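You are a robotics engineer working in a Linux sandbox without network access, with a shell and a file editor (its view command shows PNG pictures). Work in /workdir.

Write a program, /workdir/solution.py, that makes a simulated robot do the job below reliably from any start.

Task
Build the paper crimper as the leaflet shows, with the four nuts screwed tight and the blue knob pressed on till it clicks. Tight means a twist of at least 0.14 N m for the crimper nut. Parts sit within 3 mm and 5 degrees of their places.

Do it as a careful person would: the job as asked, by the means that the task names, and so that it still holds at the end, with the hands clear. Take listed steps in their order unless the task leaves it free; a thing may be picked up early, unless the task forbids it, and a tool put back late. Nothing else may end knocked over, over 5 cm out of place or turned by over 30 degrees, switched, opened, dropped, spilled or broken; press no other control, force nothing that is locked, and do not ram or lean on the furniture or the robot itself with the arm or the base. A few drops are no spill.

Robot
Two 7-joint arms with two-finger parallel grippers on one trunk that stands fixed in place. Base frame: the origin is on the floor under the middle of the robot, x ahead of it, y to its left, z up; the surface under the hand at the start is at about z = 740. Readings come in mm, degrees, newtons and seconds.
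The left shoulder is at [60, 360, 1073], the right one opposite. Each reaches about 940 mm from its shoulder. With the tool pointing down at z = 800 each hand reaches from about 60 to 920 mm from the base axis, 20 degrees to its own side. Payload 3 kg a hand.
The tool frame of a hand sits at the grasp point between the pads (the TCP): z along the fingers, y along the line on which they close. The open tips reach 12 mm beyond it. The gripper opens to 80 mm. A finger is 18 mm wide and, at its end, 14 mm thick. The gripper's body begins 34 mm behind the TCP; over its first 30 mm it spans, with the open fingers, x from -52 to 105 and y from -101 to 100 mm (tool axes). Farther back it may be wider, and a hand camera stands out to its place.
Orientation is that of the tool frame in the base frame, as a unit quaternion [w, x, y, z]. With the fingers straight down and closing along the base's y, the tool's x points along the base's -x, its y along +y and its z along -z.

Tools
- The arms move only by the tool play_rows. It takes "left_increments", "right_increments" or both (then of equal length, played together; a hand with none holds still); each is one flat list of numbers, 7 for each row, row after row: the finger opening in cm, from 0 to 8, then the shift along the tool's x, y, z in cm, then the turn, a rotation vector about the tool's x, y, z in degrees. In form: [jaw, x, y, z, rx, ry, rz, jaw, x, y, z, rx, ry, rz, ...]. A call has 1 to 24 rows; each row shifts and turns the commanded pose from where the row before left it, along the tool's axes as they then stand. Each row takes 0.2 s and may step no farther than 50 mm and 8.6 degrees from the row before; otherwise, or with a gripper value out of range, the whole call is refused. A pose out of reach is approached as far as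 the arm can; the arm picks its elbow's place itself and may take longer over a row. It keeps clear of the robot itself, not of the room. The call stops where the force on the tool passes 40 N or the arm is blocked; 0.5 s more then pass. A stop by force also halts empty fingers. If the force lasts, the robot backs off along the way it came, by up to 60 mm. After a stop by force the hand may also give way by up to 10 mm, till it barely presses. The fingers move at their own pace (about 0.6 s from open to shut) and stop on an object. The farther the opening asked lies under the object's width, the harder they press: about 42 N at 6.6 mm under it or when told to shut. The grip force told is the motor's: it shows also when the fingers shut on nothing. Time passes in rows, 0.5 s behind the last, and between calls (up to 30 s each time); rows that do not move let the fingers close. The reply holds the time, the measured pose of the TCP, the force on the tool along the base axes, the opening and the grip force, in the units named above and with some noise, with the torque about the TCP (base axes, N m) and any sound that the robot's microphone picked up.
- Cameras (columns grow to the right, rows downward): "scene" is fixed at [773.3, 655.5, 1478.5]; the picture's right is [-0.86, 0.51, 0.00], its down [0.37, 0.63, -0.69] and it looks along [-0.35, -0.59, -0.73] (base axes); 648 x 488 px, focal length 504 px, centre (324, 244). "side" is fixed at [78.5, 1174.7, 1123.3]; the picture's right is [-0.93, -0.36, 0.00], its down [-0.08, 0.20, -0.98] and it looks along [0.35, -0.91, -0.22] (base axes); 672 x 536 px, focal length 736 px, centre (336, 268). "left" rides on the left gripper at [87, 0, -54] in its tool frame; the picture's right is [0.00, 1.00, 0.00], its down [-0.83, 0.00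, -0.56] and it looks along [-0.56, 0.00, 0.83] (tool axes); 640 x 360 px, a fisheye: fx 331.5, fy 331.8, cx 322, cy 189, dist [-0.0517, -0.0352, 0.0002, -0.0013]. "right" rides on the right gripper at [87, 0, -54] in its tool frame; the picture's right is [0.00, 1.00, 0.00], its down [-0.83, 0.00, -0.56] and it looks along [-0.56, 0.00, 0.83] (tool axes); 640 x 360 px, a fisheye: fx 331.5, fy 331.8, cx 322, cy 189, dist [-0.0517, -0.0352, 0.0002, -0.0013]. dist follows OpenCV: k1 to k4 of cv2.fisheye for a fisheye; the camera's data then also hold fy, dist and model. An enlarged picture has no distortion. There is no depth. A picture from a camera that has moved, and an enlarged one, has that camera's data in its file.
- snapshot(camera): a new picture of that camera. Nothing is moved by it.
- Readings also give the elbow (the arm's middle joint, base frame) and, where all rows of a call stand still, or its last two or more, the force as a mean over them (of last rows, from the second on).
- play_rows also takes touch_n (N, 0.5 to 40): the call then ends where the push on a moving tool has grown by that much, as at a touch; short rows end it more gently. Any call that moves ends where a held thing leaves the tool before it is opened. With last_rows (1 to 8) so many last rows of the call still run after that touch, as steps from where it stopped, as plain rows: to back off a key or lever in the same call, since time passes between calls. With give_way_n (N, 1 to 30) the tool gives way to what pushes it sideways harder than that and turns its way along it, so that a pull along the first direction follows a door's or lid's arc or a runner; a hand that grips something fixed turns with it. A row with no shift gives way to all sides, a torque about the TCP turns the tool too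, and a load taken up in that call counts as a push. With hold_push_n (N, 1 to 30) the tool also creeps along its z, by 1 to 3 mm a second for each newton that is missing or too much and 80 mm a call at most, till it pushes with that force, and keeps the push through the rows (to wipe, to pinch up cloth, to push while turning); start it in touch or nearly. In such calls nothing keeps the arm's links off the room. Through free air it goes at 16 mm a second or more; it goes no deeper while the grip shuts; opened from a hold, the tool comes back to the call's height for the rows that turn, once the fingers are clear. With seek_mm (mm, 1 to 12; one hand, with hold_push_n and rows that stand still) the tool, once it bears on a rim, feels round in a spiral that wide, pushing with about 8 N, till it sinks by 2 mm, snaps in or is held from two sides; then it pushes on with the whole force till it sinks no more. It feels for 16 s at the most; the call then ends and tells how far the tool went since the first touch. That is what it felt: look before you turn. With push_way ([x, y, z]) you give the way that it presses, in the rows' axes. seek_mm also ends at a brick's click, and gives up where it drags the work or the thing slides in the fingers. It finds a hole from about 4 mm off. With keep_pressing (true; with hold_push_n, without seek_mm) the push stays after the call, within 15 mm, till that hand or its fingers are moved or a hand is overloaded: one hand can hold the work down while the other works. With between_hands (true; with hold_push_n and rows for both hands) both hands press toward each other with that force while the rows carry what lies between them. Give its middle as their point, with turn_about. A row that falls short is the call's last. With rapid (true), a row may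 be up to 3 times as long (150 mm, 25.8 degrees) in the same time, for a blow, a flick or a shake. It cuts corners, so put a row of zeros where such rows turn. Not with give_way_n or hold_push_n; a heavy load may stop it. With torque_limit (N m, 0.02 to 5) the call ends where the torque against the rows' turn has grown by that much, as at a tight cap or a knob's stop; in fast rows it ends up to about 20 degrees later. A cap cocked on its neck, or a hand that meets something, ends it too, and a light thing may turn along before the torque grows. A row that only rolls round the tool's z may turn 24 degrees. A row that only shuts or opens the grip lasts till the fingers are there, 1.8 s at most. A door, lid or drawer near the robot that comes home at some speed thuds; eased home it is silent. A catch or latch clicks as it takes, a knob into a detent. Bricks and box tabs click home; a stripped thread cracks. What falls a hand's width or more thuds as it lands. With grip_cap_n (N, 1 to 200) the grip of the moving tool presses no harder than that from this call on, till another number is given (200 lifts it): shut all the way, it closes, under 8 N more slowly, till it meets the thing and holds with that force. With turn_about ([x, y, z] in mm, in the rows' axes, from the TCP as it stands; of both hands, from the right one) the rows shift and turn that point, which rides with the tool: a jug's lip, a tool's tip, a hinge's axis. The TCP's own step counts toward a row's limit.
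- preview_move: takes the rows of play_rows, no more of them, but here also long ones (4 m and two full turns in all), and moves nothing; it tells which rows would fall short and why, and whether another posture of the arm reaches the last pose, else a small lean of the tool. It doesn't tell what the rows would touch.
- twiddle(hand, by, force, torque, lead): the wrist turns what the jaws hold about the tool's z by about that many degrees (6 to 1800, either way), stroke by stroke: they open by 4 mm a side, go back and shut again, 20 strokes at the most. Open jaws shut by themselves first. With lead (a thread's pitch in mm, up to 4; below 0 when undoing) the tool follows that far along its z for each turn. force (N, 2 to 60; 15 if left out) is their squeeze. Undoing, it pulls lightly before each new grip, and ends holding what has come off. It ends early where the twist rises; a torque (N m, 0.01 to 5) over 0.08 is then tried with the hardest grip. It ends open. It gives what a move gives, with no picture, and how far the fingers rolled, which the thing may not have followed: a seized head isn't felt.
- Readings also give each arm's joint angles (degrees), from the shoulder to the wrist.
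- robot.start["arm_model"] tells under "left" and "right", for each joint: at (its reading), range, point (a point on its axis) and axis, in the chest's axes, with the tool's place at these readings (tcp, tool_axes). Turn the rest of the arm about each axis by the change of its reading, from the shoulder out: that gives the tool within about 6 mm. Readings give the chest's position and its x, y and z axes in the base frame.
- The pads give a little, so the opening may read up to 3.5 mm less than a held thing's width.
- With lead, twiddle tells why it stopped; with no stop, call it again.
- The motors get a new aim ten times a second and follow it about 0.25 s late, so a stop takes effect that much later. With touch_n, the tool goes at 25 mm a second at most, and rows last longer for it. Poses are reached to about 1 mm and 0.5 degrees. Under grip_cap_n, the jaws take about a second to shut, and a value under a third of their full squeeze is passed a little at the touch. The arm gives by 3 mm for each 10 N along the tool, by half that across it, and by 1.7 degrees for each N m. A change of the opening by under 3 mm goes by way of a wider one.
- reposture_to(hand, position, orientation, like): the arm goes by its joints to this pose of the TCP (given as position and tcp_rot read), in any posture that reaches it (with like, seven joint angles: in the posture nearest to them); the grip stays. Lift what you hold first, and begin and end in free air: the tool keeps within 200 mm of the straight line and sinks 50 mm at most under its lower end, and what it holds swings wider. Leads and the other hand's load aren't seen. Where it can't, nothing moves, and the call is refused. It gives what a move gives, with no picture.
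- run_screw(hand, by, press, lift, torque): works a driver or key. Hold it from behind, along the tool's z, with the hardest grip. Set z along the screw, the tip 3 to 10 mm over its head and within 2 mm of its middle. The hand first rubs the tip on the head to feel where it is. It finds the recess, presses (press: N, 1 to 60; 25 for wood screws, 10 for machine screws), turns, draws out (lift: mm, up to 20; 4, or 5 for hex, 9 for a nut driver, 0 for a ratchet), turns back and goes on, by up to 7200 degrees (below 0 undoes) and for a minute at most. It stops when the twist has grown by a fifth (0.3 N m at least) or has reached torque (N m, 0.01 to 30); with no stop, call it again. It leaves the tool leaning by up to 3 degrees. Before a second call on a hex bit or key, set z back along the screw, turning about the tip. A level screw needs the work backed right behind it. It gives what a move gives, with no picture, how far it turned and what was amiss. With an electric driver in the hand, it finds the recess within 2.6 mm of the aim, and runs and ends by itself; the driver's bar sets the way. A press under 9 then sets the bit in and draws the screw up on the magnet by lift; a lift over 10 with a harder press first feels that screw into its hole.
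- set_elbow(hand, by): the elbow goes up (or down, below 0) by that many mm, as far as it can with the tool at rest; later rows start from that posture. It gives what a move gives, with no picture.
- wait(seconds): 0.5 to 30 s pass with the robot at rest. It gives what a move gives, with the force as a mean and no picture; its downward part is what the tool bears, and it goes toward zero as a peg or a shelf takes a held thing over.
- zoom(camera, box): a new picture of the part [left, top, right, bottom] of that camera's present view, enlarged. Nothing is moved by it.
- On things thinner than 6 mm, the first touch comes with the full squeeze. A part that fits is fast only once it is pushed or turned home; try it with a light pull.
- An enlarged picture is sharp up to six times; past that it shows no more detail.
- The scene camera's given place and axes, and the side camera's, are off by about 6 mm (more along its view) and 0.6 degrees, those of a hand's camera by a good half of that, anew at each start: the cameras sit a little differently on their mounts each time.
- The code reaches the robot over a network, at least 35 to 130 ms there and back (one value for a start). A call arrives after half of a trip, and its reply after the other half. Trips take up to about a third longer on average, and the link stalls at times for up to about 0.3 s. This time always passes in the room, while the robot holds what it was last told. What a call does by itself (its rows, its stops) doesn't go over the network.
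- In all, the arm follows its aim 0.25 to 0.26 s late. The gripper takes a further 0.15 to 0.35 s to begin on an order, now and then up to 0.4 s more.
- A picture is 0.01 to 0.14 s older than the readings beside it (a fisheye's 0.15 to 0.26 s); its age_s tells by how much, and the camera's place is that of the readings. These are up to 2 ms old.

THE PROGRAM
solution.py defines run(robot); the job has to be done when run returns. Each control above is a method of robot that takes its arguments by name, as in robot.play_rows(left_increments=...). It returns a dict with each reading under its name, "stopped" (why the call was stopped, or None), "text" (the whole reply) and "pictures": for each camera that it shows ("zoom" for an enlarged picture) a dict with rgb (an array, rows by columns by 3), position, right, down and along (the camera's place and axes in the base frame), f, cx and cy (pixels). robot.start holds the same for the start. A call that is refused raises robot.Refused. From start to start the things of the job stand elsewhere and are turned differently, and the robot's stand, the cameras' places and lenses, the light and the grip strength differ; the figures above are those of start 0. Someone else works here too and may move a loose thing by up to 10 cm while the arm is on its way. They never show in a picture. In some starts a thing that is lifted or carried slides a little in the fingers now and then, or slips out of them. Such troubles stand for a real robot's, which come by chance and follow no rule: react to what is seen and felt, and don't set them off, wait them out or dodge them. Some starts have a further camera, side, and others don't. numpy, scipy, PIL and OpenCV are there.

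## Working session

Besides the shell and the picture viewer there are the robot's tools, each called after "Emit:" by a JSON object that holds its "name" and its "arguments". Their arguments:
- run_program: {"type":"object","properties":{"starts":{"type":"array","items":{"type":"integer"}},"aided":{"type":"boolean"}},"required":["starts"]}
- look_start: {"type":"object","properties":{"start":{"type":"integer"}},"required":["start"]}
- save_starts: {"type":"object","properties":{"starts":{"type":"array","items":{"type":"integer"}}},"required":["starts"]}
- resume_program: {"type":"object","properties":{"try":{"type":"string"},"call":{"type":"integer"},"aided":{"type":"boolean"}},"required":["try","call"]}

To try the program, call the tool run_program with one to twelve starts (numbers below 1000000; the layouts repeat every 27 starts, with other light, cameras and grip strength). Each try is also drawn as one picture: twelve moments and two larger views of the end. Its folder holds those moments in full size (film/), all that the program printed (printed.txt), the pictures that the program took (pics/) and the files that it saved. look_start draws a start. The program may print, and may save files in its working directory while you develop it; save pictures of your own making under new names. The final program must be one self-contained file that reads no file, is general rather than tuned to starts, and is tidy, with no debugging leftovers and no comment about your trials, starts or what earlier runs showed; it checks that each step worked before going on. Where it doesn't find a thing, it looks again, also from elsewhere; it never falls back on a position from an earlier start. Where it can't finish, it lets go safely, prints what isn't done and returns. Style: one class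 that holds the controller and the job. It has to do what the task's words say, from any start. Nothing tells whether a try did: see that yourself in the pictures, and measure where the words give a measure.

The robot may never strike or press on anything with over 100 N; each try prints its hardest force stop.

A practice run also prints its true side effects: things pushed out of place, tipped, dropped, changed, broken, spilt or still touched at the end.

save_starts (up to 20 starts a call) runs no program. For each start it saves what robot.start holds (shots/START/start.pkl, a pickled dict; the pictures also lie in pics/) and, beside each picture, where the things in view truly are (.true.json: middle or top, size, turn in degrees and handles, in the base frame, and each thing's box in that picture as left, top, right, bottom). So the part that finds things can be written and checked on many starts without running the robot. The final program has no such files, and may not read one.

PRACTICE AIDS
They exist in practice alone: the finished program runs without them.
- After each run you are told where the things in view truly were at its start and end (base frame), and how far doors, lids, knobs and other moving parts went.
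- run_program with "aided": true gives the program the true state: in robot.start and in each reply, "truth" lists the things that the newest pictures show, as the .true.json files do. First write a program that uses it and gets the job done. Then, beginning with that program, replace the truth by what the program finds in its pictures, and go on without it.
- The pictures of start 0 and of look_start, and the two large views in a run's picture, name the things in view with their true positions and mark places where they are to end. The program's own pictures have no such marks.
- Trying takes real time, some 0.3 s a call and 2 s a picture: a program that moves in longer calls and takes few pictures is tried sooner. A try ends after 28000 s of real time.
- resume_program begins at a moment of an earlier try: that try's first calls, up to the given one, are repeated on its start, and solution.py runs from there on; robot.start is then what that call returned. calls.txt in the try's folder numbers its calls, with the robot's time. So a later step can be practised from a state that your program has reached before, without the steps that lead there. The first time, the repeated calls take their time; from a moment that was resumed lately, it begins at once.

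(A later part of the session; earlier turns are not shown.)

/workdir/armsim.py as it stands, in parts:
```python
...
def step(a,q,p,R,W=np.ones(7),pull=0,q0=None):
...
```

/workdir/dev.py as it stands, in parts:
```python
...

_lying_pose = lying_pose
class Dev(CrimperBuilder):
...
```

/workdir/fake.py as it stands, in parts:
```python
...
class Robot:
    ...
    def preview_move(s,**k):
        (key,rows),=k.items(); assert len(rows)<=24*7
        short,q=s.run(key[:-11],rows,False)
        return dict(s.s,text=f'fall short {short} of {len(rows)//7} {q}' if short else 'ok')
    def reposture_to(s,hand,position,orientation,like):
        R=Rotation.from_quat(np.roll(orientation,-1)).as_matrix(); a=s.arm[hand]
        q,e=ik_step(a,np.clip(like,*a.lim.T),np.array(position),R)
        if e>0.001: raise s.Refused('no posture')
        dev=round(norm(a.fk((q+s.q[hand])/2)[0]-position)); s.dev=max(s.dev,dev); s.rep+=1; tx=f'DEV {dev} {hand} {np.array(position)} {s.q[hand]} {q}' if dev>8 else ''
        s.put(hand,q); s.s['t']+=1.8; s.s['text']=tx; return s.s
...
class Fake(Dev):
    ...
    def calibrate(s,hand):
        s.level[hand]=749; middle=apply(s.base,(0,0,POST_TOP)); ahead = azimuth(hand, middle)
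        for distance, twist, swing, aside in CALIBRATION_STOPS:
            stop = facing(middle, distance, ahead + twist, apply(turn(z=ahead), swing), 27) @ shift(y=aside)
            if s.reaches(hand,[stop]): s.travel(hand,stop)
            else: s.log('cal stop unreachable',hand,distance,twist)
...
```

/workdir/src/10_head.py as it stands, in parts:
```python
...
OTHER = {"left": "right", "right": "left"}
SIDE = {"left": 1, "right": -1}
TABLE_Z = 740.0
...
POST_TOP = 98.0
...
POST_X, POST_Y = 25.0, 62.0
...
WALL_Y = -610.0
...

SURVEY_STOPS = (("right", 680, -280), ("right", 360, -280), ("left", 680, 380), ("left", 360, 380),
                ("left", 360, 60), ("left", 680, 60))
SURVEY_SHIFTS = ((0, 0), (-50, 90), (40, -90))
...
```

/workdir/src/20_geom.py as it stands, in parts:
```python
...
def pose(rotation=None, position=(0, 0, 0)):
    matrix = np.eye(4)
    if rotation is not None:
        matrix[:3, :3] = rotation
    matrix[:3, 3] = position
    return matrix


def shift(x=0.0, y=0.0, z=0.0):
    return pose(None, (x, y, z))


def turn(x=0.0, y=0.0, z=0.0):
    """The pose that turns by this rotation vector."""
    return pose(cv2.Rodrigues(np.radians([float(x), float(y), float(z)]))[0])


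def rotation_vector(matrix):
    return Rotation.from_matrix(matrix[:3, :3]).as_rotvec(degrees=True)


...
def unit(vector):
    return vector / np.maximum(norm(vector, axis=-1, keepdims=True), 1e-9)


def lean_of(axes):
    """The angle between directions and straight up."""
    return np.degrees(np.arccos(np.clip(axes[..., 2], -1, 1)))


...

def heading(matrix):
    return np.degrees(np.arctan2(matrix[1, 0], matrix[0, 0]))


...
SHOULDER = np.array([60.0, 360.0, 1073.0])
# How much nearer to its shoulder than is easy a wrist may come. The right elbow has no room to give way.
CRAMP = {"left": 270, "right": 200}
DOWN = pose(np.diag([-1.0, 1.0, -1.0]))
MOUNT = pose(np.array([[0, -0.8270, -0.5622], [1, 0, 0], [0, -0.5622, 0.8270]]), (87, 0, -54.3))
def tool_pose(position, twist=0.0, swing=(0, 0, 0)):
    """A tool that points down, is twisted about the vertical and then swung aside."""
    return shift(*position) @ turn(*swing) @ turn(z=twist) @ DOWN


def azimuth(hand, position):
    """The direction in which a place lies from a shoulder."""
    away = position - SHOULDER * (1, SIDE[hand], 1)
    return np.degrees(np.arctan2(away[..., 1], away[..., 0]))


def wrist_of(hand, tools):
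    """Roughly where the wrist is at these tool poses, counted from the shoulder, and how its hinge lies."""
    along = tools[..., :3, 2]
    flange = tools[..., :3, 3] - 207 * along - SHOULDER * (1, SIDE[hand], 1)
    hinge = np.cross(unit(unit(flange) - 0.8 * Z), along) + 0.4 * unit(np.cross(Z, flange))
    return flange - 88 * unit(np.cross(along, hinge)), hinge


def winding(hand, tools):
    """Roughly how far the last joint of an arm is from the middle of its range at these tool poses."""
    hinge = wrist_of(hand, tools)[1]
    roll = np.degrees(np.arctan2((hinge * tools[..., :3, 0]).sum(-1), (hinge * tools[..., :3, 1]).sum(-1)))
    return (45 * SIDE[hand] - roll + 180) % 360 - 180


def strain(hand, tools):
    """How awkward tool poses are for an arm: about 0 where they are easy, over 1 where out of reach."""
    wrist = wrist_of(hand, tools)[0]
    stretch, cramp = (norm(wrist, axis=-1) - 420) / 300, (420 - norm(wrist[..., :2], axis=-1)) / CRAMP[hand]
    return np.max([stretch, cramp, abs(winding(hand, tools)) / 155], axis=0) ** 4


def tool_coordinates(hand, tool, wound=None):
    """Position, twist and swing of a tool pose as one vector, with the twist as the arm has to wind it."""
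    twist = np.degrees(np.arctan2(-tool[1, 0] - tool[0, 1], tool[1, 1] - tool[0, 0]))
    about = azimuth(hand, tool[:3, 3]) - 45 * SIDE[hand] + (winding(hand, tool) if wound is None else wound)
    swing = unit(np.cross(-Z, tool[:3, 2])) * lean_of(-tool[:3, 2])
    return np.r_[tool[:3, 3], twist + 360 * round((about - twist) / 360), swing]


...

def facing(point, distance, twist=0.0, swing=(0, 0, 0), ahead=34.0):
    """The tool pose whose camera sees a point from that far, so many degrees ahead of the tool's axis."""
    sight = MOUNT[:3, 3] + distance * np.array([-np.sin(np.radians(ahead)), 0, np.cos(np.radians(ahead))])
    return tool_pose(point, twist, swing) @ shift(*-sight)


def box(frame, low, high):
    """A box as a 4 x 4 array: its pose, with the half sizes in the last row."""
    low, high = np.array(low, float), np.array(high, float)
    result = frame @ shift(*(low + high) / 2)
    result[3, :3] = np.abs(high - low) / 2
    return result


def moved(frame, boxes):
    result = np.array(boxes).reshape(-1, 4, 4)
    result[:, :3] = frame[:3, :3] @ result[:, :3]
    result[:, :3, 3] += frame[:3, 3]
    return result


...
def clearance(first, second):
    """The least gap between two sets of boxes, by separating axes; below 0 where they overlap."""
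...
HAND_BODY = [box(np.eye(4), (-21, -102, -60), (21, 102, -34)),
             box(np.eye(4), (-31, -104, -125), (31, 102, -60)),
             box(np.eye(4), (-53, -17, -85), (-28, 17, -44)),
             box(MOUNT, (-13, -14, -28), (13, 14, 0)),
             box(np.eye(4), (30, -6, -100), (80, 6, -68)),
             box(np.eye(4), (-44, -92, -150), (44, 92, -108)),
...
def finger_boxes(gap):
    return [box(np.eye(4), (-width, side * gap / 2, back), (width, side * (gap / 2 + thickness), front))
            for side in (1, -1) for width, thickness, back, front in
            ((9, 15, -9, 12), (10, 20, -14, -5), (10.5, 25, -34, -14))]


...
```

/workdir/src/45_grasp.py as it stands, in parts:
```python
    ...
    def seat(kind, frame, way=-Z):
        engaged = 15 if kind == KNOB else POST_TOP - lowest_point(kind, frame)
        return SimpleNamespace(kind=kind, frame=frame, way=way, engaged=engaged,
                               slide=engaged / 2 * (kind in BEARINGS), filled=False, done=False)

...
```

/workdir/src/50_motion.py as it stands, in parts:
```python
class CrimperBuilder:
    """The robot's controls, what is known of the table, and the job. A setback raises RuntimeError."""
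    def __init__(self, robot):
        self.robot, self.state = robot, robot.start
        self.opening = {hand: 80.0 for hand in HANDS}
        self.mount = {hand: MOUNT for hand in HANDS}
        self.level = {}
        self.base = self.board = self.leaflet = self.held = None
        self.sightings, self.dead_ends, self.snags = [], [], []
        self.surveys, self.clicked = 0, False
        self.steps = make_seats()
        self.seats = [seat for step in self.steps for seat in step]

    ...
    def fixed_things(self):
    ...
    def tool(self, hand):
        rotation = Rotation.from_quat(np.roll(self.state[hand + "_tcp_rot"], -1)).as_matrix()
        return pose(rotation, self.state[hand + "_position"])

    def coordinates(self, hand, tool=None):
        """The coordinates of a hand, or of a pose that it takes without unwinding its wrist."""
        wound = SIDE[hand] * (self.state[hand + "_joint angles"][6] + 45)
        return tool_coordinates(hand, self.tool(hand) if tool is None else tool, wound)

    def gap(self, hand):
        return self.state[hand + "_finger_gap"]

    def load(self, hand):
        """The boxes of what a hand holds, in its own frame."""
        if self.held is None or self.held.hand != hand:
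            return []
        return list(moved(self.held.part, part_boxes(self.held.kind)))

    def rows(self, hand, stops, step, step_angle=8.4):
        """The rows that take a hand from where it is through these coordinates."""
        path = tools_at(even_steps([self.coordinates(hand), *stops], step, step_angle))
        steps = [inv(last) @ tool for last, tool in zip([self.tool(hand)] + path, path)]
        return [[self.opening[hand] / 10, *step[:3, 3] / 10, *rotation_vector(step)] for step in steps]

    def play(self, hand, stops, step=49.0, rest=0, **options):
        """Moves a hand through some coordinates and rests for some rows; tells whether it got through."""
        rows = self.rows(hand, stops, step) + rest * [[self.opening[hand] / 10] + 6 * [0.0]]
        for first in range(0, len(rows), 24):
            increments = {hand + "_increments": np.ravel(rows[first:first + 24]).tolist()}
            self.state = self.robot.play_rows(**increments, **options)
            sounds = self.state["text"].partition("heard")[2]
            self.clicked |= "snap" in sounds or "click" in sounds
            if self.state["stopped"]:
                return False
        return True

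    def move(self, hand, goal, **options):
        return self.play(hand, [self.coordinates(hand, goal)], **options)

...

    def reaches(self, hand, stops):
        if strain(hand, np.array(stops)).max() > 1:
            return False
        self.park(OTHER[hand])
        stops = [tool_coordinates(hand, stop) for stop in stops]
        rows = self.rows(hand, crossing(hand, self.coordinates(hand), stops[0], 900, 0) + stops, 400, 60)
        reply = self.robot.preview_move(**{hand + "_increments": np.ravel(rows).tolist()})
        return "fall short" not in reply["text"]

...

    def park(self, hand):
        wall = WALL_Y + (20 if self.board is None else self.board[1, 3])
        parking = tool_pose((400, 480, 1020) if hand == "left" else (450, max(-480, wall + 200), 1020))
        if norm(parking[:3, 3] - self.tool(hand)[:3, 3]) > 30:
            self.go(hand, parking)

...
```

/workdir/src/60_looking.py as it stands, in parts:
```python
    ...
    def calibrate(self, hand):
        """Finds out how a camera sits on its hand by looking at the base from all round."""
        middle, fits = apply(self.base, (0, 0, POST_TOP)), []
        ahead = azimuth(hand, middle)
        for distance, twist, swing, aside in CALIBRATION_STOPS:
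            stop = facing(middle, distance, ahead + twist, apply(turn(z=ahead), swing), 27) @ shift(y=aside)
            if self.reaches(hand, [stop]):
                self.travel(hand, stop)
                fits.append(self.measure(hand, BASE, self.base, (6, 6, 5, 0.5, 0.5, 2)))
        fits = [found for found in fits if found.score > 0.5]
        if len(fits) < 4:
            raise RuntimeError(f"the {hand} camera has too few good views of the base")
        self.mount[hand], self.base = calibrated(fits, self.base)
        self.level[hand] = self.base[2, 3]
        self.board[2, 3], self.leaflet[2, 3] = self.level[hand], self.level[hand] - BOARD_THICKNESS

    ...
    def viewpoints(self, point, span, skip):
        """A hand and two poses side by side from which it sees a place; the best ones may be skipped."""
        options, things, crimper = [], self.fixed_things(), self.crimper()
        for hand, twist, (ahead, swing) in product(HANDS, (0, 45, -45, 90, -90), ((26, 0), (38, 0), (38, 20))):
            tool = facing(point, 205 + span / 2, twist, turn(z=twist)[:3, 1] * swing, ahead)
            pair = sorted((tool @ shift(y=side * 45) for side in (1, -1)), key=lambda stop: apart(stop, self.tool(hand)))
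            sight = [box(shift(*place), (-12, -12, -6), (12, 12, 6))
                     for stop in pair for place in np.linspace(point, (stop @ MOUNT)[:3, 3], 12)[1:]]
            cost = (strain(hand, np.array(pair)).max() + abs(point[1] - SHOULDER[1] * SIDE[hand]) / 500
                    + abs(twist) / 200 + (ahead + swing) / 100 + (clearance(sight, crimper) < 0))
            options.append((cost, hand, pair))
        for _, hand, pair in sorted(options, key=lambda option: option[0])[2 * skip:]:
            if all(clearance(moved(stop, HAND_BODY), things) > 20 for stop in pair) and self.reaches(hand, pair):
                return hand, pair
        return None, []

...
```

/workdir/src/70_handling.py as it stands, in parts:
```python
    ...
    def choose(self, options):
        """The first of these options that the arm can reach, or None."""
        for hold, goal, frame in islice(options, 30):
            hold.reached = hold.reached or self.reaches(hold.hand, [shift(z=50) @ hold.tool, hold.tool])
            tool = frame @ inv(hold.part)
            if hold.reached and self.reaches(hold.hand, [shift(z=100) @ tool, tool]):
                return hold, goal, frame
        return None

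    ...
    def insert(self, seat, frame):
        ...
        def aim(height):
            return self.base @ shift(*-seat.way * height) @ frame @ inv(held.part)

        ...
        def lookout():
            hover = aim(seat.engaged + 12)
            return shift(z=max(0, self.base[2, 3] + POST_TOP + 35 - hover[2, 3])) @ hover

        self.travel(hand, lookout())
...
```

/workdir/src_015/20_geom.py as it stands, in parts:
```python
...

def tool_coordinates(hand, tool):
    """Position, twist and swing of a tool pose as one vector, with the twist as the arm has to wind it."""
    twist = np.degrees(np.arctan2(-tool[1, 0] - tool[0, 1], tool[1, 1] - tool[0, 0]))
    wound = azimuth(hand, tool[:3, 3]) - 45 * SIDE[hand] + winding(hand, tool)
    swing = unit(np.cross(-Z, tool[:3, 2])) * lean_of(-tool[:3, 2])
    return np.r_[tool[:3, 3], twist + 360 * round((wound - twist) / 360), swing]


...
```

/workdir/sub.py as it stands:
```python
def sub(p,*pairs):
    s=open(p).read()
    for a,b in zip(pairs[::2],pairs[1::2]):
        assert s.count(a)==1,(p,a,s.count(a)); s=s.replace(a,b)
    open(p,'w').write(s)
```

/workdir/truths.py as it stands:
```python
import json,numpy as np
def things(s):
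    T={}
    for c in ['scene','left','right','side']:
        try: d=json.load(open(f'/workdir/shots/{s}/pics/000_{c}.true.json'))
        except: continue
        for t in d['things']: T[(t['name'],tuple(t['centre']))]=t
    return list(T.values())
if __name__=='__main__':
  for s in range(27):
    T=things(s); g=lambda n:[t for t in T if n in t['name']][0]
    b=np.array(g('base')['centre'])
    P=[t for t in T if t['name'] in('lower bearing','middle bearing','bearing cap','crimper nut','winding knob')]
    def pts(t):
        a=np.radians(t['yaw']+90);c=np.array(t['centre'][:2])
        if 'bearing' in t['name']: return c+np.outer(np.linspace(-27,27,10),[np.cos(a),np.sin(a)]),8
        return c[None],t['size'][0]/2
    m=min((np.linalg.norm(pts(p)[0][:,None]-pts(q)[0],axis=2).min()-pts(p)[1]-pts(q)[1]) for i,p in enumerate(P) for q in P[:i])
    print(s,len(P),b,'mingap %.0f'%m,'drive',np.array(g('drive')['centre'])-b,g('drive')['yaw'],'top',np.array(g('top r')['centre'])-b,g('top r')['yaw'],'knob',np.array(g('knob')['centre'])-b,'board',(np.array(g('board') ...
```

```bash
cd /workdir; cp -r src src_016; python - <<'E'
import re
from sub import sub
s=open('src/20_geom.py').read()
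a=s.index('def tool_coordinates'); b=s.index('def facing')
new='''def arm_poses(arm, postures):
    """The tool poses of an arm at some postures, with a point on each joint's axis and that axis."""
    frames, lines = shift(z=SHOULDER[2]), []
    for point, axis, angles in zip(arm["point"], arm["axis"], np.subtract(postures, arm["at"]).T):
        link = np.tile(np.eye(4), (len(angles), 1, 1))
        link[:, :3, :3] = Rotation.from_rotvec(np.outer(angles, axis), degrees=True).as_matrix()
        link[:, :3, 3] = point - link[:, :3, :3] @ point
        frames = frames @ link
        lines.append((frames @ np.r_[point, 1], frames @ np.r_[axis, 0]))
    points, axes = np.transpose(lines, (1, 2, 0, 3))[..., :3]
    return frames @ pose(np.transpose(arm["tool_axes"]), arm["tcp"]), points, axes


def solve_arm(arm, tool, postures):
    """Bends postures till they give a tool pose, each with its own swivel of the elbow; tells how awkward they are."""
    postures, (low, high) = np.array(postures, float), np.transpose(arm["range"])
    for _ in range(25):
        tools, points, axes = arm_poses(arm, postures)
        miss = np.c_[(tool[:3, 3] - tools[:, :3, 3]) / 300, np.radians(rotation_vector(tool @ inv(tools)))]
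        rates = np.dstack([np.cross(axes, tools[:, None, :3, 3] - points) / 300, axes])[:, BENDING].transpose(0, 2, 1)
        change = np.degrees(np.linalg.pinv(rates, 0.01) @ miss[..., None])[..., 0]
        postures[:, BENDING] += change / np.maximum(1, abs(change).max(1, keepdims=True) / 20)
    room = np.minimum(postures - low, high - postures).min(1)
    agility = np.linalg.svd(rates, compute_uv=False)[:, -1]
    awkwardness = (0.12 / agility) ** 2 + 5 / np.maximum(room, 1e-3) + abs(postures[:, 2]) / 150
    return postures, np.where((norm(miss, axis=1) < 0.002) & (postures[:, 5] > 0), awkwardness, np.inf)


def line(start, end, step, step_angle=8.4):
    """Poses in even steps along a straight line."""
    way, rotation = (end - start)[:3, 3], rotation_vector(inv(start) @ end)
    count = int(np.ceil(max(norm(way) / step, norm(rotation) / step_angle) - 1e-6))
    return [shift(*way * part) @ start @ turn(*rotation * part) for part in np.linspace(0, 1, count + 1)[1:]]


def sweep(arm, first, last, bow):
    """Postures a row apart from one to another; on the way the upper arm leans back by so many degrees."""
    parts = np.linspace(0, 1, 300)
    postures = first + np.outer(parts, last - first)
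    postures[:, 1] -= bow * np.sin(np.pi * parts)
    tools = arm_poses(arm, postures)[0]
    steps = inv(tools[:-1]) @ tools[1:]
    rows = np.r_[0, np.cumsum(np.maximum(norm(steps[:, :3, 3], axis=1) / 42, norm(rotation_vector(steps), axis=1) / 7.5))]
    return postures[np.searchsorted(rows, np.linspace(0, rows[-1], int(rows[-1]) + 2))]


'''
open('src/20_geom.py','w').write(s[:a]+new+s[b:])
sub('src/20_geom.py','Rotation.from_matrix(matrix[:3, :3]).as_rotvec','Rotation.from_matrix(matrix[..., :3, :3]).as_rotvec',
 'DOWN = pose(','BENDING = [0, 1, 3, 4, 5, 6]\nDOWN = pose(')

s=open('src/50_motion.py').read()
a=s.index('    def coordinates'); b=s.index('    def gap')
s=s[:a]+'''    def joints(self, hand):
        return np.array(self.state[hand + "_joint angles"])

'''+s[b:]
a=s.index('    def rows'); b=s.index('    def play')
s=s[:a]+'''    def rows(self, hand, stops, step, step_angle=8.4):
        """The rows that take a hand from where it is through these poses."""
        path = [self.tool(hand)]
        for stop in stops:
            path += line(path[-1], stop, step, step_angle)
        steps = [inv(last) @ tool for last, tool in zip(path, path[1:])]
        return [[self.opening[hand] / 10, *step[:3, 3] / 10, *rotation_vector(step)] for step in steps]

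'''+s[b:]
s=s.replace('through some coordinates and rests','through some poses and rests').replace('self.play(hand, [self.coordinates(hand, goal)], **options)','self.play(hand, [goal], **options)')
a=s.index('    def reaches'); b=s.index('    def park')
s=s[:a]+'''    def wall(self):
        return WALL_Y + (20 if self.board is None else self.board[1, 3])

    def elbow_room(self, hand, postures):
        """How far an elbow stays from where the arm would touch the wall."""
        return arm_poses(self.arms[hand], postures)[1][:, 3, 1] - self.wall() - 130

    def posture(self, hand, tool):
        """The easiest joint angles for a tool pose, or None if all are too awkward."""
        ahead, roll = -SIDE[hand] * azimuth(hand, tool[:3, 3]), SIDE[hand] * winding(hand, tool) - 45
        guesses = [(ahead - swivel, 10, swivel, 125, 0, 55, roll) for swivel in (0, 15, -15, 30, -30)]
        postures, costs = solve_arm(self.arms[hand], tool, guesses)
        costs += 15 / np.maximum(self.elbow_room(hand, postures), 1e-3)
        return postures[costs.argmin()] if costs.min() < AWKWARD else None

    def reaches(self, hand, stops):
        postures = [self.posture(hand, stop) for stop in stops]
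        if any(posture is None for posture in postures):
            return False
        self.park(OTHER[hand])
        way = arm_poses(self.arms[hand], np.linspace(self.joints(hand), postures[0], 10)[1:-1])[0]
        rows = self.rows(hand, [*way, *stops], 400, 90)
        return "fall short" not in self.robot.preview_move(**{hand + "_increments": np.ravel(rows).tolist()})["text"]

    def route(self, hand, goal):
        """The poses and postures of a way from above a hand to above a goal, over the loose parts and clear of all."""
        arm, posture = self.arms[hand], self.posture(hand, goal)
        shape = HAND_BODY + finger_boxes(max(self.opening[hand], self.gap(hand))) + self.load(hand)
        things = self.fixed_things() + [box(np.eye(4), (0, -900, 0), (1200, 900, TABLE_Z + 42))]
        for height, bow in CROSSINGS if posture is not None else ():
            start, end = (shift(z=max(0, height - tool[2, 3])) @ tool for tool in (self.tool(hand), goal))
            (first,), _ = solve_arm(arm, start, [self.joints(hand)])
            (last,), (cost,) = solve_arm(arm, end, [posture])
            postures = sweep(arm, first, last, bow)
            tools = [start, *arm_poses(arm, postures)[0][1:-1], end]
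            checks = [start] + [tool for pair in zip(tools, tools[1:]) for tool in line(*pair, 22)]
            if (cost < 2 * AWKWARD and self.elbow_room(hand, postures[1:]).min() > 5
                    and all(clearance(moved(tool, shape), things) > 18 for tool in checks)):
                return tools, postures
        raise RuntimeError(f"there is no clear way for the {hand} hand")

    def go(self, hand, goal):
        """Takes a hand to a pose in short legs, for the elbow wanders sideways and has to be brought back."""
        tools, postures = self.route(hand, goal)
        for first in range(0, len(tools), 9):
            posture = postures[first:first + 9][-1]
            if not self.play(hand, tools[first:first + 9]):
                raise RuntimeError(f"the {hand} hand was stopped on its way: {self.state['stopped']}")
            if abs(self.joints(hand) - posture).max() > 12:
                with suppress(self.robot.Refused):
                    self.state = self.robot.reposture_to(hand=hand, position=self.state[hand + "_position"],
                                                         orientation=self.state[hand + "_tcp_rot"], like=posture.tolist())
        if tools[-1][2, 3] > goal[2, 3]:
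            self.move(hand, goal)
        miss = inv(self.tool(hand)) @ goal
        if norm(miss[:3, 3]) > 12 or norm(rotation_vector(miss)) > 4:
            raise RuntimeError(f"the {hand} hand did not get where it was sent")

'''+s[b:]
s=s.replace('''        wall = WALL_Y + (20 if self.board is None else self.board[1, 3])
''','').replace('max(-480, wall + 200)','max(-480, self.wall() + 200)')
s=s.replace('self.robot, self.state = robot, robot.start\n','self.robot, self.state, self.arms = robot, robot.start, robot.start["arm_model"]\n')
open('src/50_motion.py','w').write(s)
sub('src/10_head.py','SURVEY_STOPS =','''# The heights at which a hand may cross the table, each with a bow toward the robot.
CROSSINGS = ((0, 0), (840, 0), (870, 0), (900, 0), (940, 0), (900, 10), (940, 20), (1000, 10), (1050, 0))
AWKWARD = 2.5

SURVEY_STOPS =''')
sub('dev.py','_lying_pose = lying_pose','''def tool_coordinates(hand, tool):
    return np.r_[tool[:3, 3], np.degrees(np.arctan2(-tool[1, 0] - tool[0, 1], tool[1, 1] - tool[0, 0])), unit(np.cross(-Z, tool[:3, 2])) * lean_of(-tool[:3, 2])]
_lying_pose = lying_pose''')
E
cat > t_ik.py <<'E'
import glob,pickle,time
exec(''.join(open(f).read() for f in sorted(glob.glob('/workdir/src/[1-8]*.py'))))
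np.set_printoptions(precision=2,suppress=True,linewidth=170)
d=pickle.load(open('shots/2/start.pkl','rb'))
b=CrimperBuilder(SimpleNamespace(start=d))
def show(hand,tool,name):
    ahead, roll = -SIDE[hand] * azimuth(hand, tool[:3, 3]), SIDE[hand] * winding(hand, tool) - 45
    g = [(ahead - swivel, 10, swivel, 125, 0, 55, roll) for swivel in (0, 15, -15, 30, -30)]
    t=time.time(); q,c=solve_arm(b.arms[hand],tool,g); print(hand,name,tool[:3,3].round(),'strain %.2f'%strain(hand,tool),c,q[c.argmin()].round(),'%.3f'%(time.time()-t))
for hand,x,y in SURVEY_STOPS:
  for dx,dy in SURVEY_SHIFTS:
    distance, swing = (440, 0) if x > 500 else (400, 25)
    show(hand,facing((x+dx,y+dy,750),distance,swing=(0,swing,0)),'survey')
show('left',tool_pose((400,480,1020)),'park'); show('right',tool_pose((450,-480,1020)),'park')
for bx,by in ((448,-30),(548,20),(648,-30),(598,-180),(448,-180)):
    show('left',shift(bx,by,749)@tool_pose((0,POST_Y+45,46),90,(-60,0,0)),'backup')
    for sw in (45,60): 
        for tw in (90,-90): show('right',tool_pose((bx,by-110,787),tw,(sw,0,0)),f'knob {sw} {tw}')
E
python t_ik.py
```

```text
right survey [ 521. -280. 1060.] strain 0.02 [0.18 0.29 0.29 0.4  0.4 ] [ 10. -13.   0. 135.  -0.  58.  10.] 0.036
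right survey [ 471. -190. 1060.] strain 0.04 [0.19 0.3  0.3  0.42 0.42] [ 22. -17.   0. 139.  -0.  58.  22.] 0.033
right survey [ 561. -370. 1060.] strain 0.01 [0.17 0.27 0.27 0.39 0.39] [ -1.  -7.   0. 129.  -0.  59.  -1.] 0.033
right survey [ 353. -280. 1059.] strain 0.09 [0.22 0.32 0.32 0.43 0.44] [ 12. -27.   0. 145.   5.  86.  11.] 0.033
right survey [ 303. -190. 1059.] strain 0.17 [0.24 0.33 0.35 0.44 0.46] [ 27. -30.   0. 148.  11.  85.  24.] 0.030
right survey [ 393. -370. 1059.] strain 0.02 [0.19 0.29 0.29 0.41 0.41] [ -1. -21.   0. 140.  -1.  86.  -1.] 0.029
left survey [ 521.  380. 1060.] strain 0.01 [0.19 0.29 0.29 0.41 0.41] [ -2. -14.   0. 136.   0.  58.  -2.] 0.031
left survey [ 471.  470. 1060.] strain 0.01 [0.21 0.32 0.32 0.43 0.43] [-15. -20.   0. 142.   0.  58. -15.] 0.030
left survey [ 561.  290. 1060.] strain 0.01 [0.17 0.27 0.27 0.39 0.39] [  8.  -6.   0. 128.   0.  59.   8.] 0.029
left survey [ 353.  380. 1059.] strain 0.04 [0.22 0.33 0.32 0.44 0.44] [ -3. -28.   0. 146.  -1.  87.  -3.] 0.034
left survey [ 303.  470. 1059.] strain 0.10 [0.26 0.37 0.36 0.49 0.47] [-18. -35.   0. 151.  -8.  87. -17.] 0.033
left survey [ 393.  290. 1059.] strain 0.01 [0.19 0.29 0.29 0.4  0.41] [  9. -20.   0. 139.   4.  86.   8.] 0.034
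left survey [ 353.   60. 1059.] strain 0.07 [0.17 0.27 0.27 0.37 0.39] [ 39. -10.   0. 130.  16.  80.  33.] 0.042
left survey [ 303.  150. 1059.] strain 0.05 [0.22 0.32 0.33 0.43 0.45] [ 33. -26.   0. 145.  13.  83.  29.] 0.048
left survey [ 393.  -30. 1059.] strain 0.08 [0.15 0.25 0.25 0.36 0.37] [ 43.   5.   0. 112.  17.  82.  38.] 0.046
left survey [ 521.   60. 1060.] strain 0.06 [0.16 0.26 0.26 0.37 0.37] [ 33.   1.   0. 119.   0.  60.  33.] 0.032
left survey [ 471.  150. 1060.] strain 0.05 [0.18 0.29 0.29 0.41 0.41] [ 27. -14.   0. 136.   0.  58.  27.] 0.045
left survey [ 561.  -30. 1060.] strain 0.08 [0.16 0.26 0.26 0.37 0.37] [ 38.  16.   0. 100.   0.  65.  38.] 0.050
left park [ 400.  480. 1020.] strain 0.09 [0.34 0.44 0.44 0.55 0.55] [-19. -30.   0. 156.   0.  54. -19.] 0.050
right park [ 450. -480. 1020.] strain 0.06 [0.25 0.36 0.36 0.47 0.47] [-17. -21.   0. 148.  -0.  52. -17.] 0.049
left backup [448.  77. 795.] strain 0.19 [0.21 0.32 0.31 0.44 0.4 ] [ 22.  26.   0. 139. 103.  56.  17.] 0.050
right knob 45 90 [ 448. -140.  787.] strain 0.06 [0.27 0.39 0.35 0.52 0.44] [  20.   21.    0.  143.   94.   42. -157.] 0.046
right knob 45 -90 [ 448. -140.  787.] strain 0.27 [0.27 0.39 0.35 0.52 0.44] [ 20.  21.   0. 143.  94.  42.  23.] 0.050
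right knob 60 90 [ 448. -140.  787.] strain 0.08 [0.22 0.33 0.31 0.45 0.41] [  13.   26.    0.  142.   95.   58. -166.] 0.052
right knob 60 -90 [ 448. -140.  787.] strain 0.15 [0.22 0.33 0.31 0.45 0.41] [ 13.  26.   0. 142.  95.  58.  14.] 0.052
left backup [548. 127. 795.] strain 0.17 [0.17 0.28 0.26 0.41 0.36] [ 12.  33.   0. 125.  89.  58.  25.] 0.051
right knob 45 90 [548. -90. 787.] strain 0.03 [0.2  0.33 0.28 0.49 0.37] [  22.   32.    0.  124.   85.   41. -144.] 0.049
right knob 45 -90 [548. -90. 787.] strain 0.32 [0.2  0.33 0.28 0.49 0.37] [ 22.  32.   0. 124.  85.  41.  36.] 0.048
right knob 60 90 [548. -90. 787.] strain 0.07 [0.17 0.28 0.26 0.41 0.35] [  16.   35.    0.  123.   93.   56. -154.] 0.050
right knob 60 -90 [548. -90. 787.] strain 0.19 [0.17 0.28 0.26 0.41 0.35] [ 16.  35.   0. 123.  93.  56.  26.] 0.052
left backup [648.  77. 795.] strain 0.20 [0.17 0.28 0.26 0.42 0.36] [ 15.  44.   0. 104.  85.  57.  37.] 0.053
right knob 45 90 [ 648. -140.  787.] strain 0.04 [0.17 0.3  0.26 0.44 0.36] [  13.   40.    0.  108.   71.   47. -135.] 0.051
right knob 45 -90 [ 648. -140.  787.] strain 0.27 [0.17 0.3  0.26 0.44 0.36] [ 13.  40.   0. 108.  71.  47.  45.] 0.051
right knob 60 90 [ 648. -140.  787.] strain 0.07 [0.16 0.28 0.26 0.41 0.36] [   8.   44.    0.  106.   80.   60. -145.] 0.049
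right knob 60 -90 [ 648. -140.  787.] strain 0.17 [0.16 0.28 0.26 0.41 0.36] [  8.  44.   0. 106.  80.  60.  35.] 0.050
left backup [598. -73. 795.] strain 0.27 [0.18 0.31 0.27 0.46 0.36] [ 31.  46.   0. 101.  98.  49.  39.] 0.051
right knob 45 90 [ 598. -290.  787.] strain 0.07 [0.17 0.28 0.26 0.41 0.35] [  -3.   33.    0.  120.   64.   52. -145.] 0.049
right knob 45 -90 [ 598. -290.  787.] strain 0.18 [0.17 0.28 0.26 0.41 0.35] [ -3.  33.   0. 120.  64.  52.  35.] 0.051
right knob 60 90 [ 598. -290.  787.] strain 0.11 [0.15 0.26 0.25 0.38 0.35] [  -8.   39.    0.  116.   69.   67. -152.] 0.042
right knob 60 -90 [ 598. -290.  787.] strain 0.12 [0.15 0.26 0.24 0.38 0.35] [ -8.  39.   0. 116.  69.  67.  28.] 0.049
left backup [448. -73. 795.] strain 0.28 [0.19 0.3  0.28 0.43 0.38] [ 40.  33.   0. 125. 116.  48.  23.] 0.053
right knob 45 90 [ 448. -290.  787.] strain 0.08 [0.27 0.38 0.35 0.51 0.44] [  -3.   20.    0.  146.   73.   47. -160.] 0.050
right knob 45 -90 [ 448. -290.  787.] strain 0.15 [0.27 0.38 0.35 0.51 0.44] [ -3.  19.   0. 146.  73.  47.  20.] 0.049
right knob 60 90 [ 448. -290.  787.] strain 0.13 [0.21 0.33 0.31 0.45 0.41] [ -10.   26.    0.  142.   73.   63. -166.] 0.040
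right knob 60 -90 [ 448. -290.  787.] strain 0.10 [0.21 0.33 0.31 0.45 0.41] [-10.  26.   0. 142.  73.  63.  14.] 0.051
```

```bash
cd /workdir; export OPENBLAS_NUM_THREADS=1; python - <<'E'
from sub import sub
sub('src/20_geom.py','''abs(change).max(1, keepdims=True) / 20)
''','''abs(change).max(1, keepdims=True) / 20)
        if abs(change).max() < 0.01:
            break
''')
E
(python fake.py 2 3 4 24 0 1 6 7 8 9 10 11 12 13 2>&1 | grep -v "^The paper" > /tmp/fa.txt &  python fake.py 5 15 17 18 14 16 19 20 21 22 23 25 26 2>&1 | grep -v "^The paper" > /tmp/fb.txt; wait); cat /tmp/fa.txt /tmp/fb.txt
```

```text
2 setbacks 0 done 13 spots 1 t 685 calls 593 cpu 23 wall (127, 2) left 448 short 0 rep 51 dev 8
Stopped: there is no clear way for the left hand. Not done: middle bearing, top roller, bearing cap, bearing cap, nut, nut, nut, nut, knob
3 setbacks 7 done 4 spots 1 t 307 calls 285 cpu 13 wall (121, 63) left 407 short 0 rep 22 dev 5
4 setbacks 0 done 13 spots 0 t 632 calls 553 cpu 22 wall (183, 231) left 413 short 0 rep 44 dev 53
24 setbacks 0 done 13 spots 1 t 711 calls 604 cpu 24 wall (210, 61) left 446 short 0 rep 58 dev 12
0 setbacks 0 done 13 spots 0 t 655 calls 565 cpu 21 wall (175, 350) left 396 short 0 rep 50 dev 7
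1 setbacks 0 done 13 spots 1 t 615 calls 552 cpu 23 wall (72, 545) left 413 short 0 rep 35 dev 12
6 setbacks 0 done 13 spots 0 t 596 calls 533 cpu 20 wall (263, 273) left 396 short 0 rep 41 dev 7
7 setbacks 0 done 13 spots 1 t 735 calls 621 cpu 23 wall (125, 64) left 440 short 0 rep 65 dev 19
8 setbacks 0 done 13 spots 0 t 584 calls 526 cpu 18 wall (110, 530) left 408 short 0 rep 37 dev 67
9 setbacks 0 done 13 spots 0 t 641 calls 558 cpu 18 wall (241, 607) left 403 short 0 rep 50 dev 5
10 setbacks 0 done 13 spots 1 t 708 calls 603 cpu 21 wall (121, 65) left 434 short 0 rep 59 dev 20
11 setbacks 0 done 13 spots 0 t 698 calls 585 cpu 21 wall (156, 172) left 419 short 0 rep 66 dev 7
12 setbacks 0 done 13 spots 1 t 750 calls 618 cpu 25 wall (114, 169) left 432 short 0 rep 60 dev 9
13 setbacks 0 done 13 spots 1 t 697 calls 597 cpu 25 wall (120, 0) left 423 short 0 rep 58 dev 7
5 setbacks 0 done 13 spots 1 t 669 calls 577 cpu 22 wall (182, 265) left 412 short 0 rep 49 dev 6
15 setbacks 0 done 13 spots 1 t 695 calls 598 cpu 24 wall (118, 536) left 420 short 0 rep 54 dev 6
17 setbacks 0 done 13 spots 1 t 696 calls 597 cpu 23 wall (126, 0) left 411 short 0 rep 54 dev 13
18 setbacks 0 done 13 spots 2 t 684 calls 597 cpu 25 wall (127, 116) left 447 short 0 rep 39 dev 6
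14 setbacks 0 done 13 spots 0 t 650 calls 564 cpu 21 wall (112, 363) left 434 short 0 rep 47 dev 7
16 setbacks 0 done 13 spots 0 t 613 calls 538 cpu 20 wall (115, 443) left 400 short 0 rep 39 dev 5
19 setbacks 0 done 13 spots 0 t 593 calls 534 cpu 19 wall (217, 539) left 418 short 0 rep 41 dev 58
20 setbacks 0 done 13 spots 0 t 660 calls 566 cpu 22 wall (165, 241) left 424 short 0 rep 57 dev 6
21 setbacks 0 done 13 spots 0 t 663 calls 569 cpu 18 wall (160, 367) left 417 short 0 rep 61 dev 35
22 setbacks 0 done 13 spots 0 t 616 calls 544 cpu 18 wall (210, 61) left 444 short 0 rep 39 dev 14
23 setbacks 0 done 13 spots 0 t 594 calls 534 cpu 19 wall (224, 199) left 431 short 0 rep 40 dev 21
25 setbacks 0 done 13 spots 0 t 644 calls 561 cpu 21 wall (189, 590) left 406 short 0 rep 47 dev 61
26 setbacks 0 done 13 spots 0 t 623 calls 548 cpu 21 wall (211, 60) left 404 short 0 rep 48 dev 7
```

```bash
cd /workdir; for n in 4 8 19 25 21; do echo == $n; grep -B3 -A1 -e DEV /tmp/fake/log$n.txt | cut -c1-220 | grep -e DEV -e choose| head -12; done; grep -v -e measure -e feel /tmp/fake/log3.txt | tail -32 | cut -c1-200; grep -c "unreach" /tmp/fake/log*.txt | grep -v ":0"; grep -h preview /tmp/fake/log*.txt | wc -l
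```

```text
== 4
[ 518  580.3]  choose right w 40 cost 0.45 pick [ 626. -318.  773.    5.    3.  -30.    0.] place [ 548. -190.  788.  -90.   60.   -0.    0.] seat 0.3s
[ 520  584.0]    text reposture_to DEV 53 right [ 626. -318.  829.] [-10.  29.  21. 136.  39. -18. -39.] [ 43.  32. -30. 124. 109.   8. -91.]
== 8
[ 490  529.9]  choose right w 40 cost 0.45 pick [ 685. -289.  773.   35.   17.  -25.    0.] place [ 648. -140.  788.  -90.   60.   -0.    0.] seat 0.2s
[ 492  533.8]    text reposture_to DEV 67 right [ 685. -289.  829.] [-21.  35.  30. 124.  31.  -1. -65.] [  37.   36.  -30.  116.   89.   26. -100.]
== 19
[ 498  539.3]  choose right w 40 cost 0.44 pick [ 656. -455.  773.   10.    5.  -30.    0.] place [ 548. -290.  788.  -90.   60.    0.   -0.] seat 0.3s
[ 500  542.8]    text reposture_to DEV 58 right [ 656. -455.  829.] [-33.  33.  30. 127.  52.  -7. -74.] [ 25.  33. -30. 121.  96.  19. -97.]
[ 517  567.6]    text reposture_to DEV 9 left [548. -73. 840.] [ 13.  37.  23. 113.  93.  36.  36.] [ 34.  35.   0. 113. 101.  47.  37.]
== 25
[ 525  590.0]  choose right w 40 cost 0.46 pick [ 725. -391.  773.   17.    9.  -29.    0.] place [ 598. -240.  788.  -90.   60.   -0.    0.] seat 0.3s
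[ 527  593.7]    text reposture_to DEV 61 right [ 725. -391.  829.] [-22.  38.  21. 118.  15.  -2. -41.] [ 28.  41. -30. 110.  86.  23. -87.]
== 21
[ 533  608.4]  choose right w 40 cost 0.45 pick [ 573. -240.  773.   37.   18.  -24.    0.] place [ 448. -190.  788.  -90.   60.    0.   -0.] seat 0.2s
[ 535  612.3]    text reposture_to DEV 35 right [ 573. -240.  829.] [ -16.   27.   35.  128.  109.   -4. -134.] [  48.   24.  -30.  133.  105.   19. -114.]
[ 231  274.4]   height_in 2.0
[ 231  274.4] STEP fill middle bearing cpu 32 wall 32
[ 240  287.0]  inspect middle bearing [499. 343. 761.] lean 13 left
[ 242  287.0]  choose left w 16 cost 0.12 pick [496. 343. 775. -92.  -0. -13.   0.] place [448.  32. 815.   0.  -0.  -0.   0.] seat 0.2s
[ 242  287.0] SETBACK there is no clear way for the left hand
[ 242  287.0] STEP fill middle bearing cpu 33 wall 32
[ 247  290.2]  inspect middle bearing [499. 343. 761.] lean 13 left
[ 249  290.2]  choose left w 16 cost 0.12 pick [496. 343. 775. -92.  -0. -13.   0.] place [448.  32. 815.   0.  -0.  -0.   0.] seat 0.2s
[ 249  290.2] SETBACK there is no clear way for the left hand
[ 249  290.2] STEP fill middle bearing cpu 33 wall 33
[ 254  293.4]  inspect middle bearing [499. 343. 761.] lean 13 left
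[ 256  293.4]  choose left w 16 cost 0.12 pick [496. 343. 775. -92.  -0. -13.   0.] place [448.  32. 815.   0.  -0.  -0.   0.] seat 0.3s
[ 256  293.4] SETBACK there is no clear way for the left hand
[ 256  293.4] survey
[ 256  293.4] STEP fill middle bearing cpu 34 wall 33
[ 261  296.6]  inspect middle bearing [499. 343. 761.] lean 13 left
[ 263  296.6]  choose left w 16 cost 0.12 pick [496. 343. 775. -92.  -0. -13.   0.] place [448.  32. 815.   0.  -0.  -0.   0.] seat 0.3s
[ 263  296.6] SETBACK there is no clear way for the left hand
[ 263  296.6] STEP fill middle bearing cpu 35 wall 34
[ 268  299.8]  inspect middle bearing [499. 343. 761.] lean 13 left
[ 270  299.8]  choose left w 16 cost 0.12 pick [496. 343. 775. -92.  -0. -13.   0.] place [448.  32. 815.   0.  -0.  -0.   0.] seat 0.3s
[ 270  299.8] SETBACK there is no clear way for the left hand
[ 270  299.8] survey
[ 270  299.8] STEP fill middle bearing cpu 35 wall 35
[ 275  303.0]  inspect middle bearing [499. 343. 761.] lean 13 left
[ 277  303.0]  choose left w 16 cost 0.12 pick [496. 343. 775. -92.  -0. -13.   0.] place [448.  32. 815.   0.  -0.  -0.   0.] seat 0.3s
[ 277  303.0] SETBACK there is no clear way for the left hand
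[ 277  303.0] STEP fill middle bearing cpu 36 wall 35
[ 282  306.2]  inspect middle bearing [499. 343. 761.] lean 13 left
[ 284  306.2]  choose left w 16 cost 0.12 pick [496. 343. 775. -92.  -0. -13.   0.] place [448.  32. 815.   0.  -0.  -0.   0.] seat 0.3s
[ 284  306.2] SETBACK there is no clear way for the left hand
[ 284  306.2] STEP withdraw  cpu 37 wall 36
0
```

```bash
cd /workdir; export OPENBLAS_NUM_THREADS=1; python - <<'E'
from sub import sub
s=open('src/20_geom.py').read()
a=s.index('def wrist_of'); b=s.index('def arm_poses')
s=s[:a]+'''def wrist_of(hand, tools):
    """Roughly where the wrist is at tool poses, counted from the shoulder, and how far it is bent and wound."""
    along = tools[..., :3, 2]
    flange = tools[..., :3, 3] - 207 * along - SHOULDER * (1, SIDE[hand], 1)
    forearm = unit(unit(flange) - 0.8 * Z)
    hinge = np.cross(forearm, along) + 0.3 * unit(np.cross(Z, flange))
    roll = np.degrees(np.arctan2((hinge * tools[..., :3, 0]).sum(-1), (hinge * tools[..., :3, 1]).sum(-1)))
    bend = np.degrees(np.arccos(np.clip((forearm * along).sum(-1), -1, 1)))
    return flange - 88 * unit(np.cross(along, hinge)), bend, (45 * SIDE[hand] - roll + 180) % 360 - 180


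def strain(hand, tools):
    """A quick guess of how awkward tool poses are for an arm: about 0 where they are easy, over 1 where too hard."""
    wrist, bend, winding = wrist_of(hand, tools)
    stretch, cramp = (norm(wrist, axis=-1) - 420) / 300, (420 - norm(wrist[..., :2], axis=-1)) / 220
    return np.max([stretch, cramp, (58 - bend) / 45, abs(winding) / 155], axis=0) ** 4


'''+s[b:]
open('src/20_geom.py','w').write(s)
sub('src/20_geom.py','''# How much nearer to its shoulder than is easy a wrist may come. The right elbow has no room to give way.
CRAMP = {"left": 270, "right": 200}
''','')
sub('src/50_motion.py','''"""The easiest joint angles for a tool pose, or None if all are too awkward."""''','''"""The easiest joint angles for a tool pose, and how awkward they are."""''',
'SIDE[hand] * winding(hand, tool) - 45','SIDE[hand] * wrist_of(hand, tool)[2] - 45',
'return postures[costs.argmin()] if costs.min() < AWKWARD else None','return postures[costs.argmin()], costs.min()',
'''        postures = [self.posture(hand, stop) for stop in stops]
        if any(posture is None for posture in postures):
            return False
''','''        """Whether an arm gets with ease through some poses, and to the height above them where it is most cramped."""
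        postures, costs = zip(*(self.posture(hand, stop) for stop in [raised(stops[0], 870), *stops]))
        if max(costs) > AWKWARD:
            return False
''',
'''        arm, posture = self.arms[hand], self.posture(hand, goal)
''','''        arm = self.arms[hand]
''',
'''CROSSINGS if posture is not None else ():
            start, end = (shift(z=max(0, height - tool[2, 3])) @ tool for tool in (self.tool(hand), goal))
            (first,), _ = solve_arm(arm, start, [self.joints(hand)])
            (last,), (cost,) = solve_arm(arm, end, [posture])
''','''CROSSINGS:
            start, end = raised(self.tool(hand), height), raised(goal, height)
            first, (last, cost) = solve_arm(arm, start, [self.joints(hand)])[0][0], self.posture(hand, end)
''',
'cost < 2 * AWKWARD','cost < 5 * AWKWARD')
sub('src/10_head.py','AWKWARD = 2.5','AWKWARD = 1.3')
sub('src/20_geom.py','def heading(','''def raised(matrix, height):
    return shift(z=max(0, height - matrix[2, 3])) @ matrix


def heading(''')
sub('src/70_handling.py','''            hover = aim(seat.engaged + 12)
            return shift(z=max(0, self.base[2, 3] + POST_TOP + 35 - hover[2, 3])) @ hover
''','''            return raised(aim(seat.engaged + 12), self.base[2, 3] + POST_TOP + 35)
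''',
'''hold.reached or self.reaches(hold.hand, [shift(z=50) @ hold.tool, hold.tool])''','''hold.reached or self.reaches(hold.hand, hold.tool)''',
'''self.reaches(hold.hand, [shift(z=100) @ tool, tool])''','''self.reaches(hold.hand, tool)''')
sub('src/50_motion.py','def reaches(self, hand, stops):','def reaches(self, hand, *stops):','rows = self.rows(hand, [*way, *stops], 400, 90)','rows = self.rows(hand, [*way, *stops], 400, 90)',
'''        postures, costs = zip(*(self.posture(hand, stop) for stop in [raised(stops[0], 870), *stops]))
''','''        stops = raised(stops[0], 870), *stops
        postures, costs = zip(*(self.posture(hand, stop) for stop in stops))
''')
sub('src/60_looking.py','self.reaches(hand, [stop])','self.reaches(hand, stop)','self.reaches(hand, pair)','self.reaches(hand, *pair)')
sub('fake.py','s.reaches(hand,[stop])','s.reaches(hand,stop)')
E
cat > fk.sh <<'E'
export OPENBLAS_NUM_THREADS=1; cd /workdir
(python fake.py 0 1 2 3 4 5 6 7 8 9 10 11 12 13 2>&1 | grep -v "^The paper" > /tmp/fa.txt &  python fake.py 14 15 16 17 18 19 20 21 22 23 24 25 26 2>&1 | grep -v "^The paper" > /tmp/fb.txt; wait); cat /tmp/fa.txt /tmp/fb.txt
E
bash fk.sh
```

```text
0 setbacks 0 done 13 spots 0 t 654 calls 563 cpu 26 wall (175, 348) left 396 short 0 rep 49 dev 7
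1 setbacks 0 done 13 spots 1 t 620 calls 555 cpu 27 wall (72, 550) left 413 short 0 rep 38 dev 12
2 setbacks 0 done 13 spots 1 t 693 calls 597 cpu 26 wall (123, 516) left 419 short 0 rep 53 dev 7
3 setbacks 0 done 13 spots 2 t 727 calls 619 cpu 28 wall (107, 291) left 438 short 0 rep 54 dev 23
4 setbacks 0 done 13 spots 0 t 641 calls 555 cpu 24 wall (149, 589) left 407 short 0 rep 44 dev 10
5 setbacks 0 done 13 spots 0 t 649 calls 558 cpu 24 wall (182, 108) left 399 short 0 rep 48 dev 9
6 setbacks 0 done 13 spots 0 t 629 calls 551 cpu 23 wall (263, 273) left 398 short 0 rep 46 dev 8
7 setbacks 0 done 13 spots 1 t 759 calls 633 cpu 23 wall (110, 248) left 450 short 0 rep 68 dev 6
8 setbacks 0 done 13 spots 0 t 570 calls 519 cpu 21 wall (98, 520) left 408 short 0 rep 30 dev 13
9 setbacks 0 done 13 spots 0 t 636 calls 555 cpu 20 wall (253, 603) left 400 short 0 rep 49 dev 5
10 setbacks 0 done 13 spots 1 t 672 calls 584 cpu 26 wall (121, 94) left 434 short 0 rep 46 dev 5
11 setbacks 0 done 13 spots 0 t 705 calls 588 cpu 22 wall (156, 172) left 419 short 0 rep 68 dev 7
12 setbacks 0 done 13 spots 1 t 747 calls 615 cpu 25 wall (112, 531) left 432 short 0 rep 59 dev 9
13 setbacks 0 done 13 spots 1 t 700 calls 599 cpu 21 wall (117, 535) left 420 short 0 rep 59 dev 6
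14 setbacks 0 done 13 spots 0 t 669 calls 572 cpu 26 wall (112, 355) left 451 short 0 rep 50 dev 6
15 setbacks 0 done 13 spots 1 t 702 calls 599 cpu 28 wall (120, 60) left 422 short 0 rep 54 dev 5
16 setbacks 0 done 13 spots 0 t 639 calls 551 cpu 25 wall (115, 507) left 401 short 0 rep 47 dev 5
17 setbacks 0 done 13 spots 1 t 679 calls 587 cpu 27 wall (126, 0) left 402 short 0 rep 49 dev 11
18 setbacks 0 done 13 spots 2 t 726 calls 618 cpu 29 wall (123, 160) left 413 short 0 rep 45 dev 5
19 setbacks 0 done 13 spots 0 t 583 calls 526 cpu 23 wall (229, 538) left 418 short 0 rep 36 dev 9
20 setbacks 0 done 13 spots 0 t 729 calls 600 cpu 25 wall (165, 228) left 410 short 0 rep 71 dev 6
21 setbacks 0 done 13 spots 0 t 653 calls 565 cpu 21 wall (160, 375) left 417 short 0 rep 59 dev 21
22 setbacks 0 done 13 spots 1 t 665 calls 581 cpu 25 wall (210, 61) left 410 short 0 rep 43 dev 5
23 setbacks 0 done 13 spots 0 t 607 calls 538 cpu 22 wall (224, 199) left 404 short 0 rep 37 dev 8
24 setbacks 0 done 13 spots 1 t 721 calls 610 cpu 27 wall (210, 61) left 402 short 0 rep 55 dev 6
25 setbacks 0 done 13 spots 0 t 663 calls 569 cpu 23 wall (142, 612) left 406 short 0 rep 50 dev 24
26 setbacks 0 done 13 spots 0 t 644 calls 557 cpu 21 wall (211, 60) left 405 short 0 rep 51 dev 7
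```

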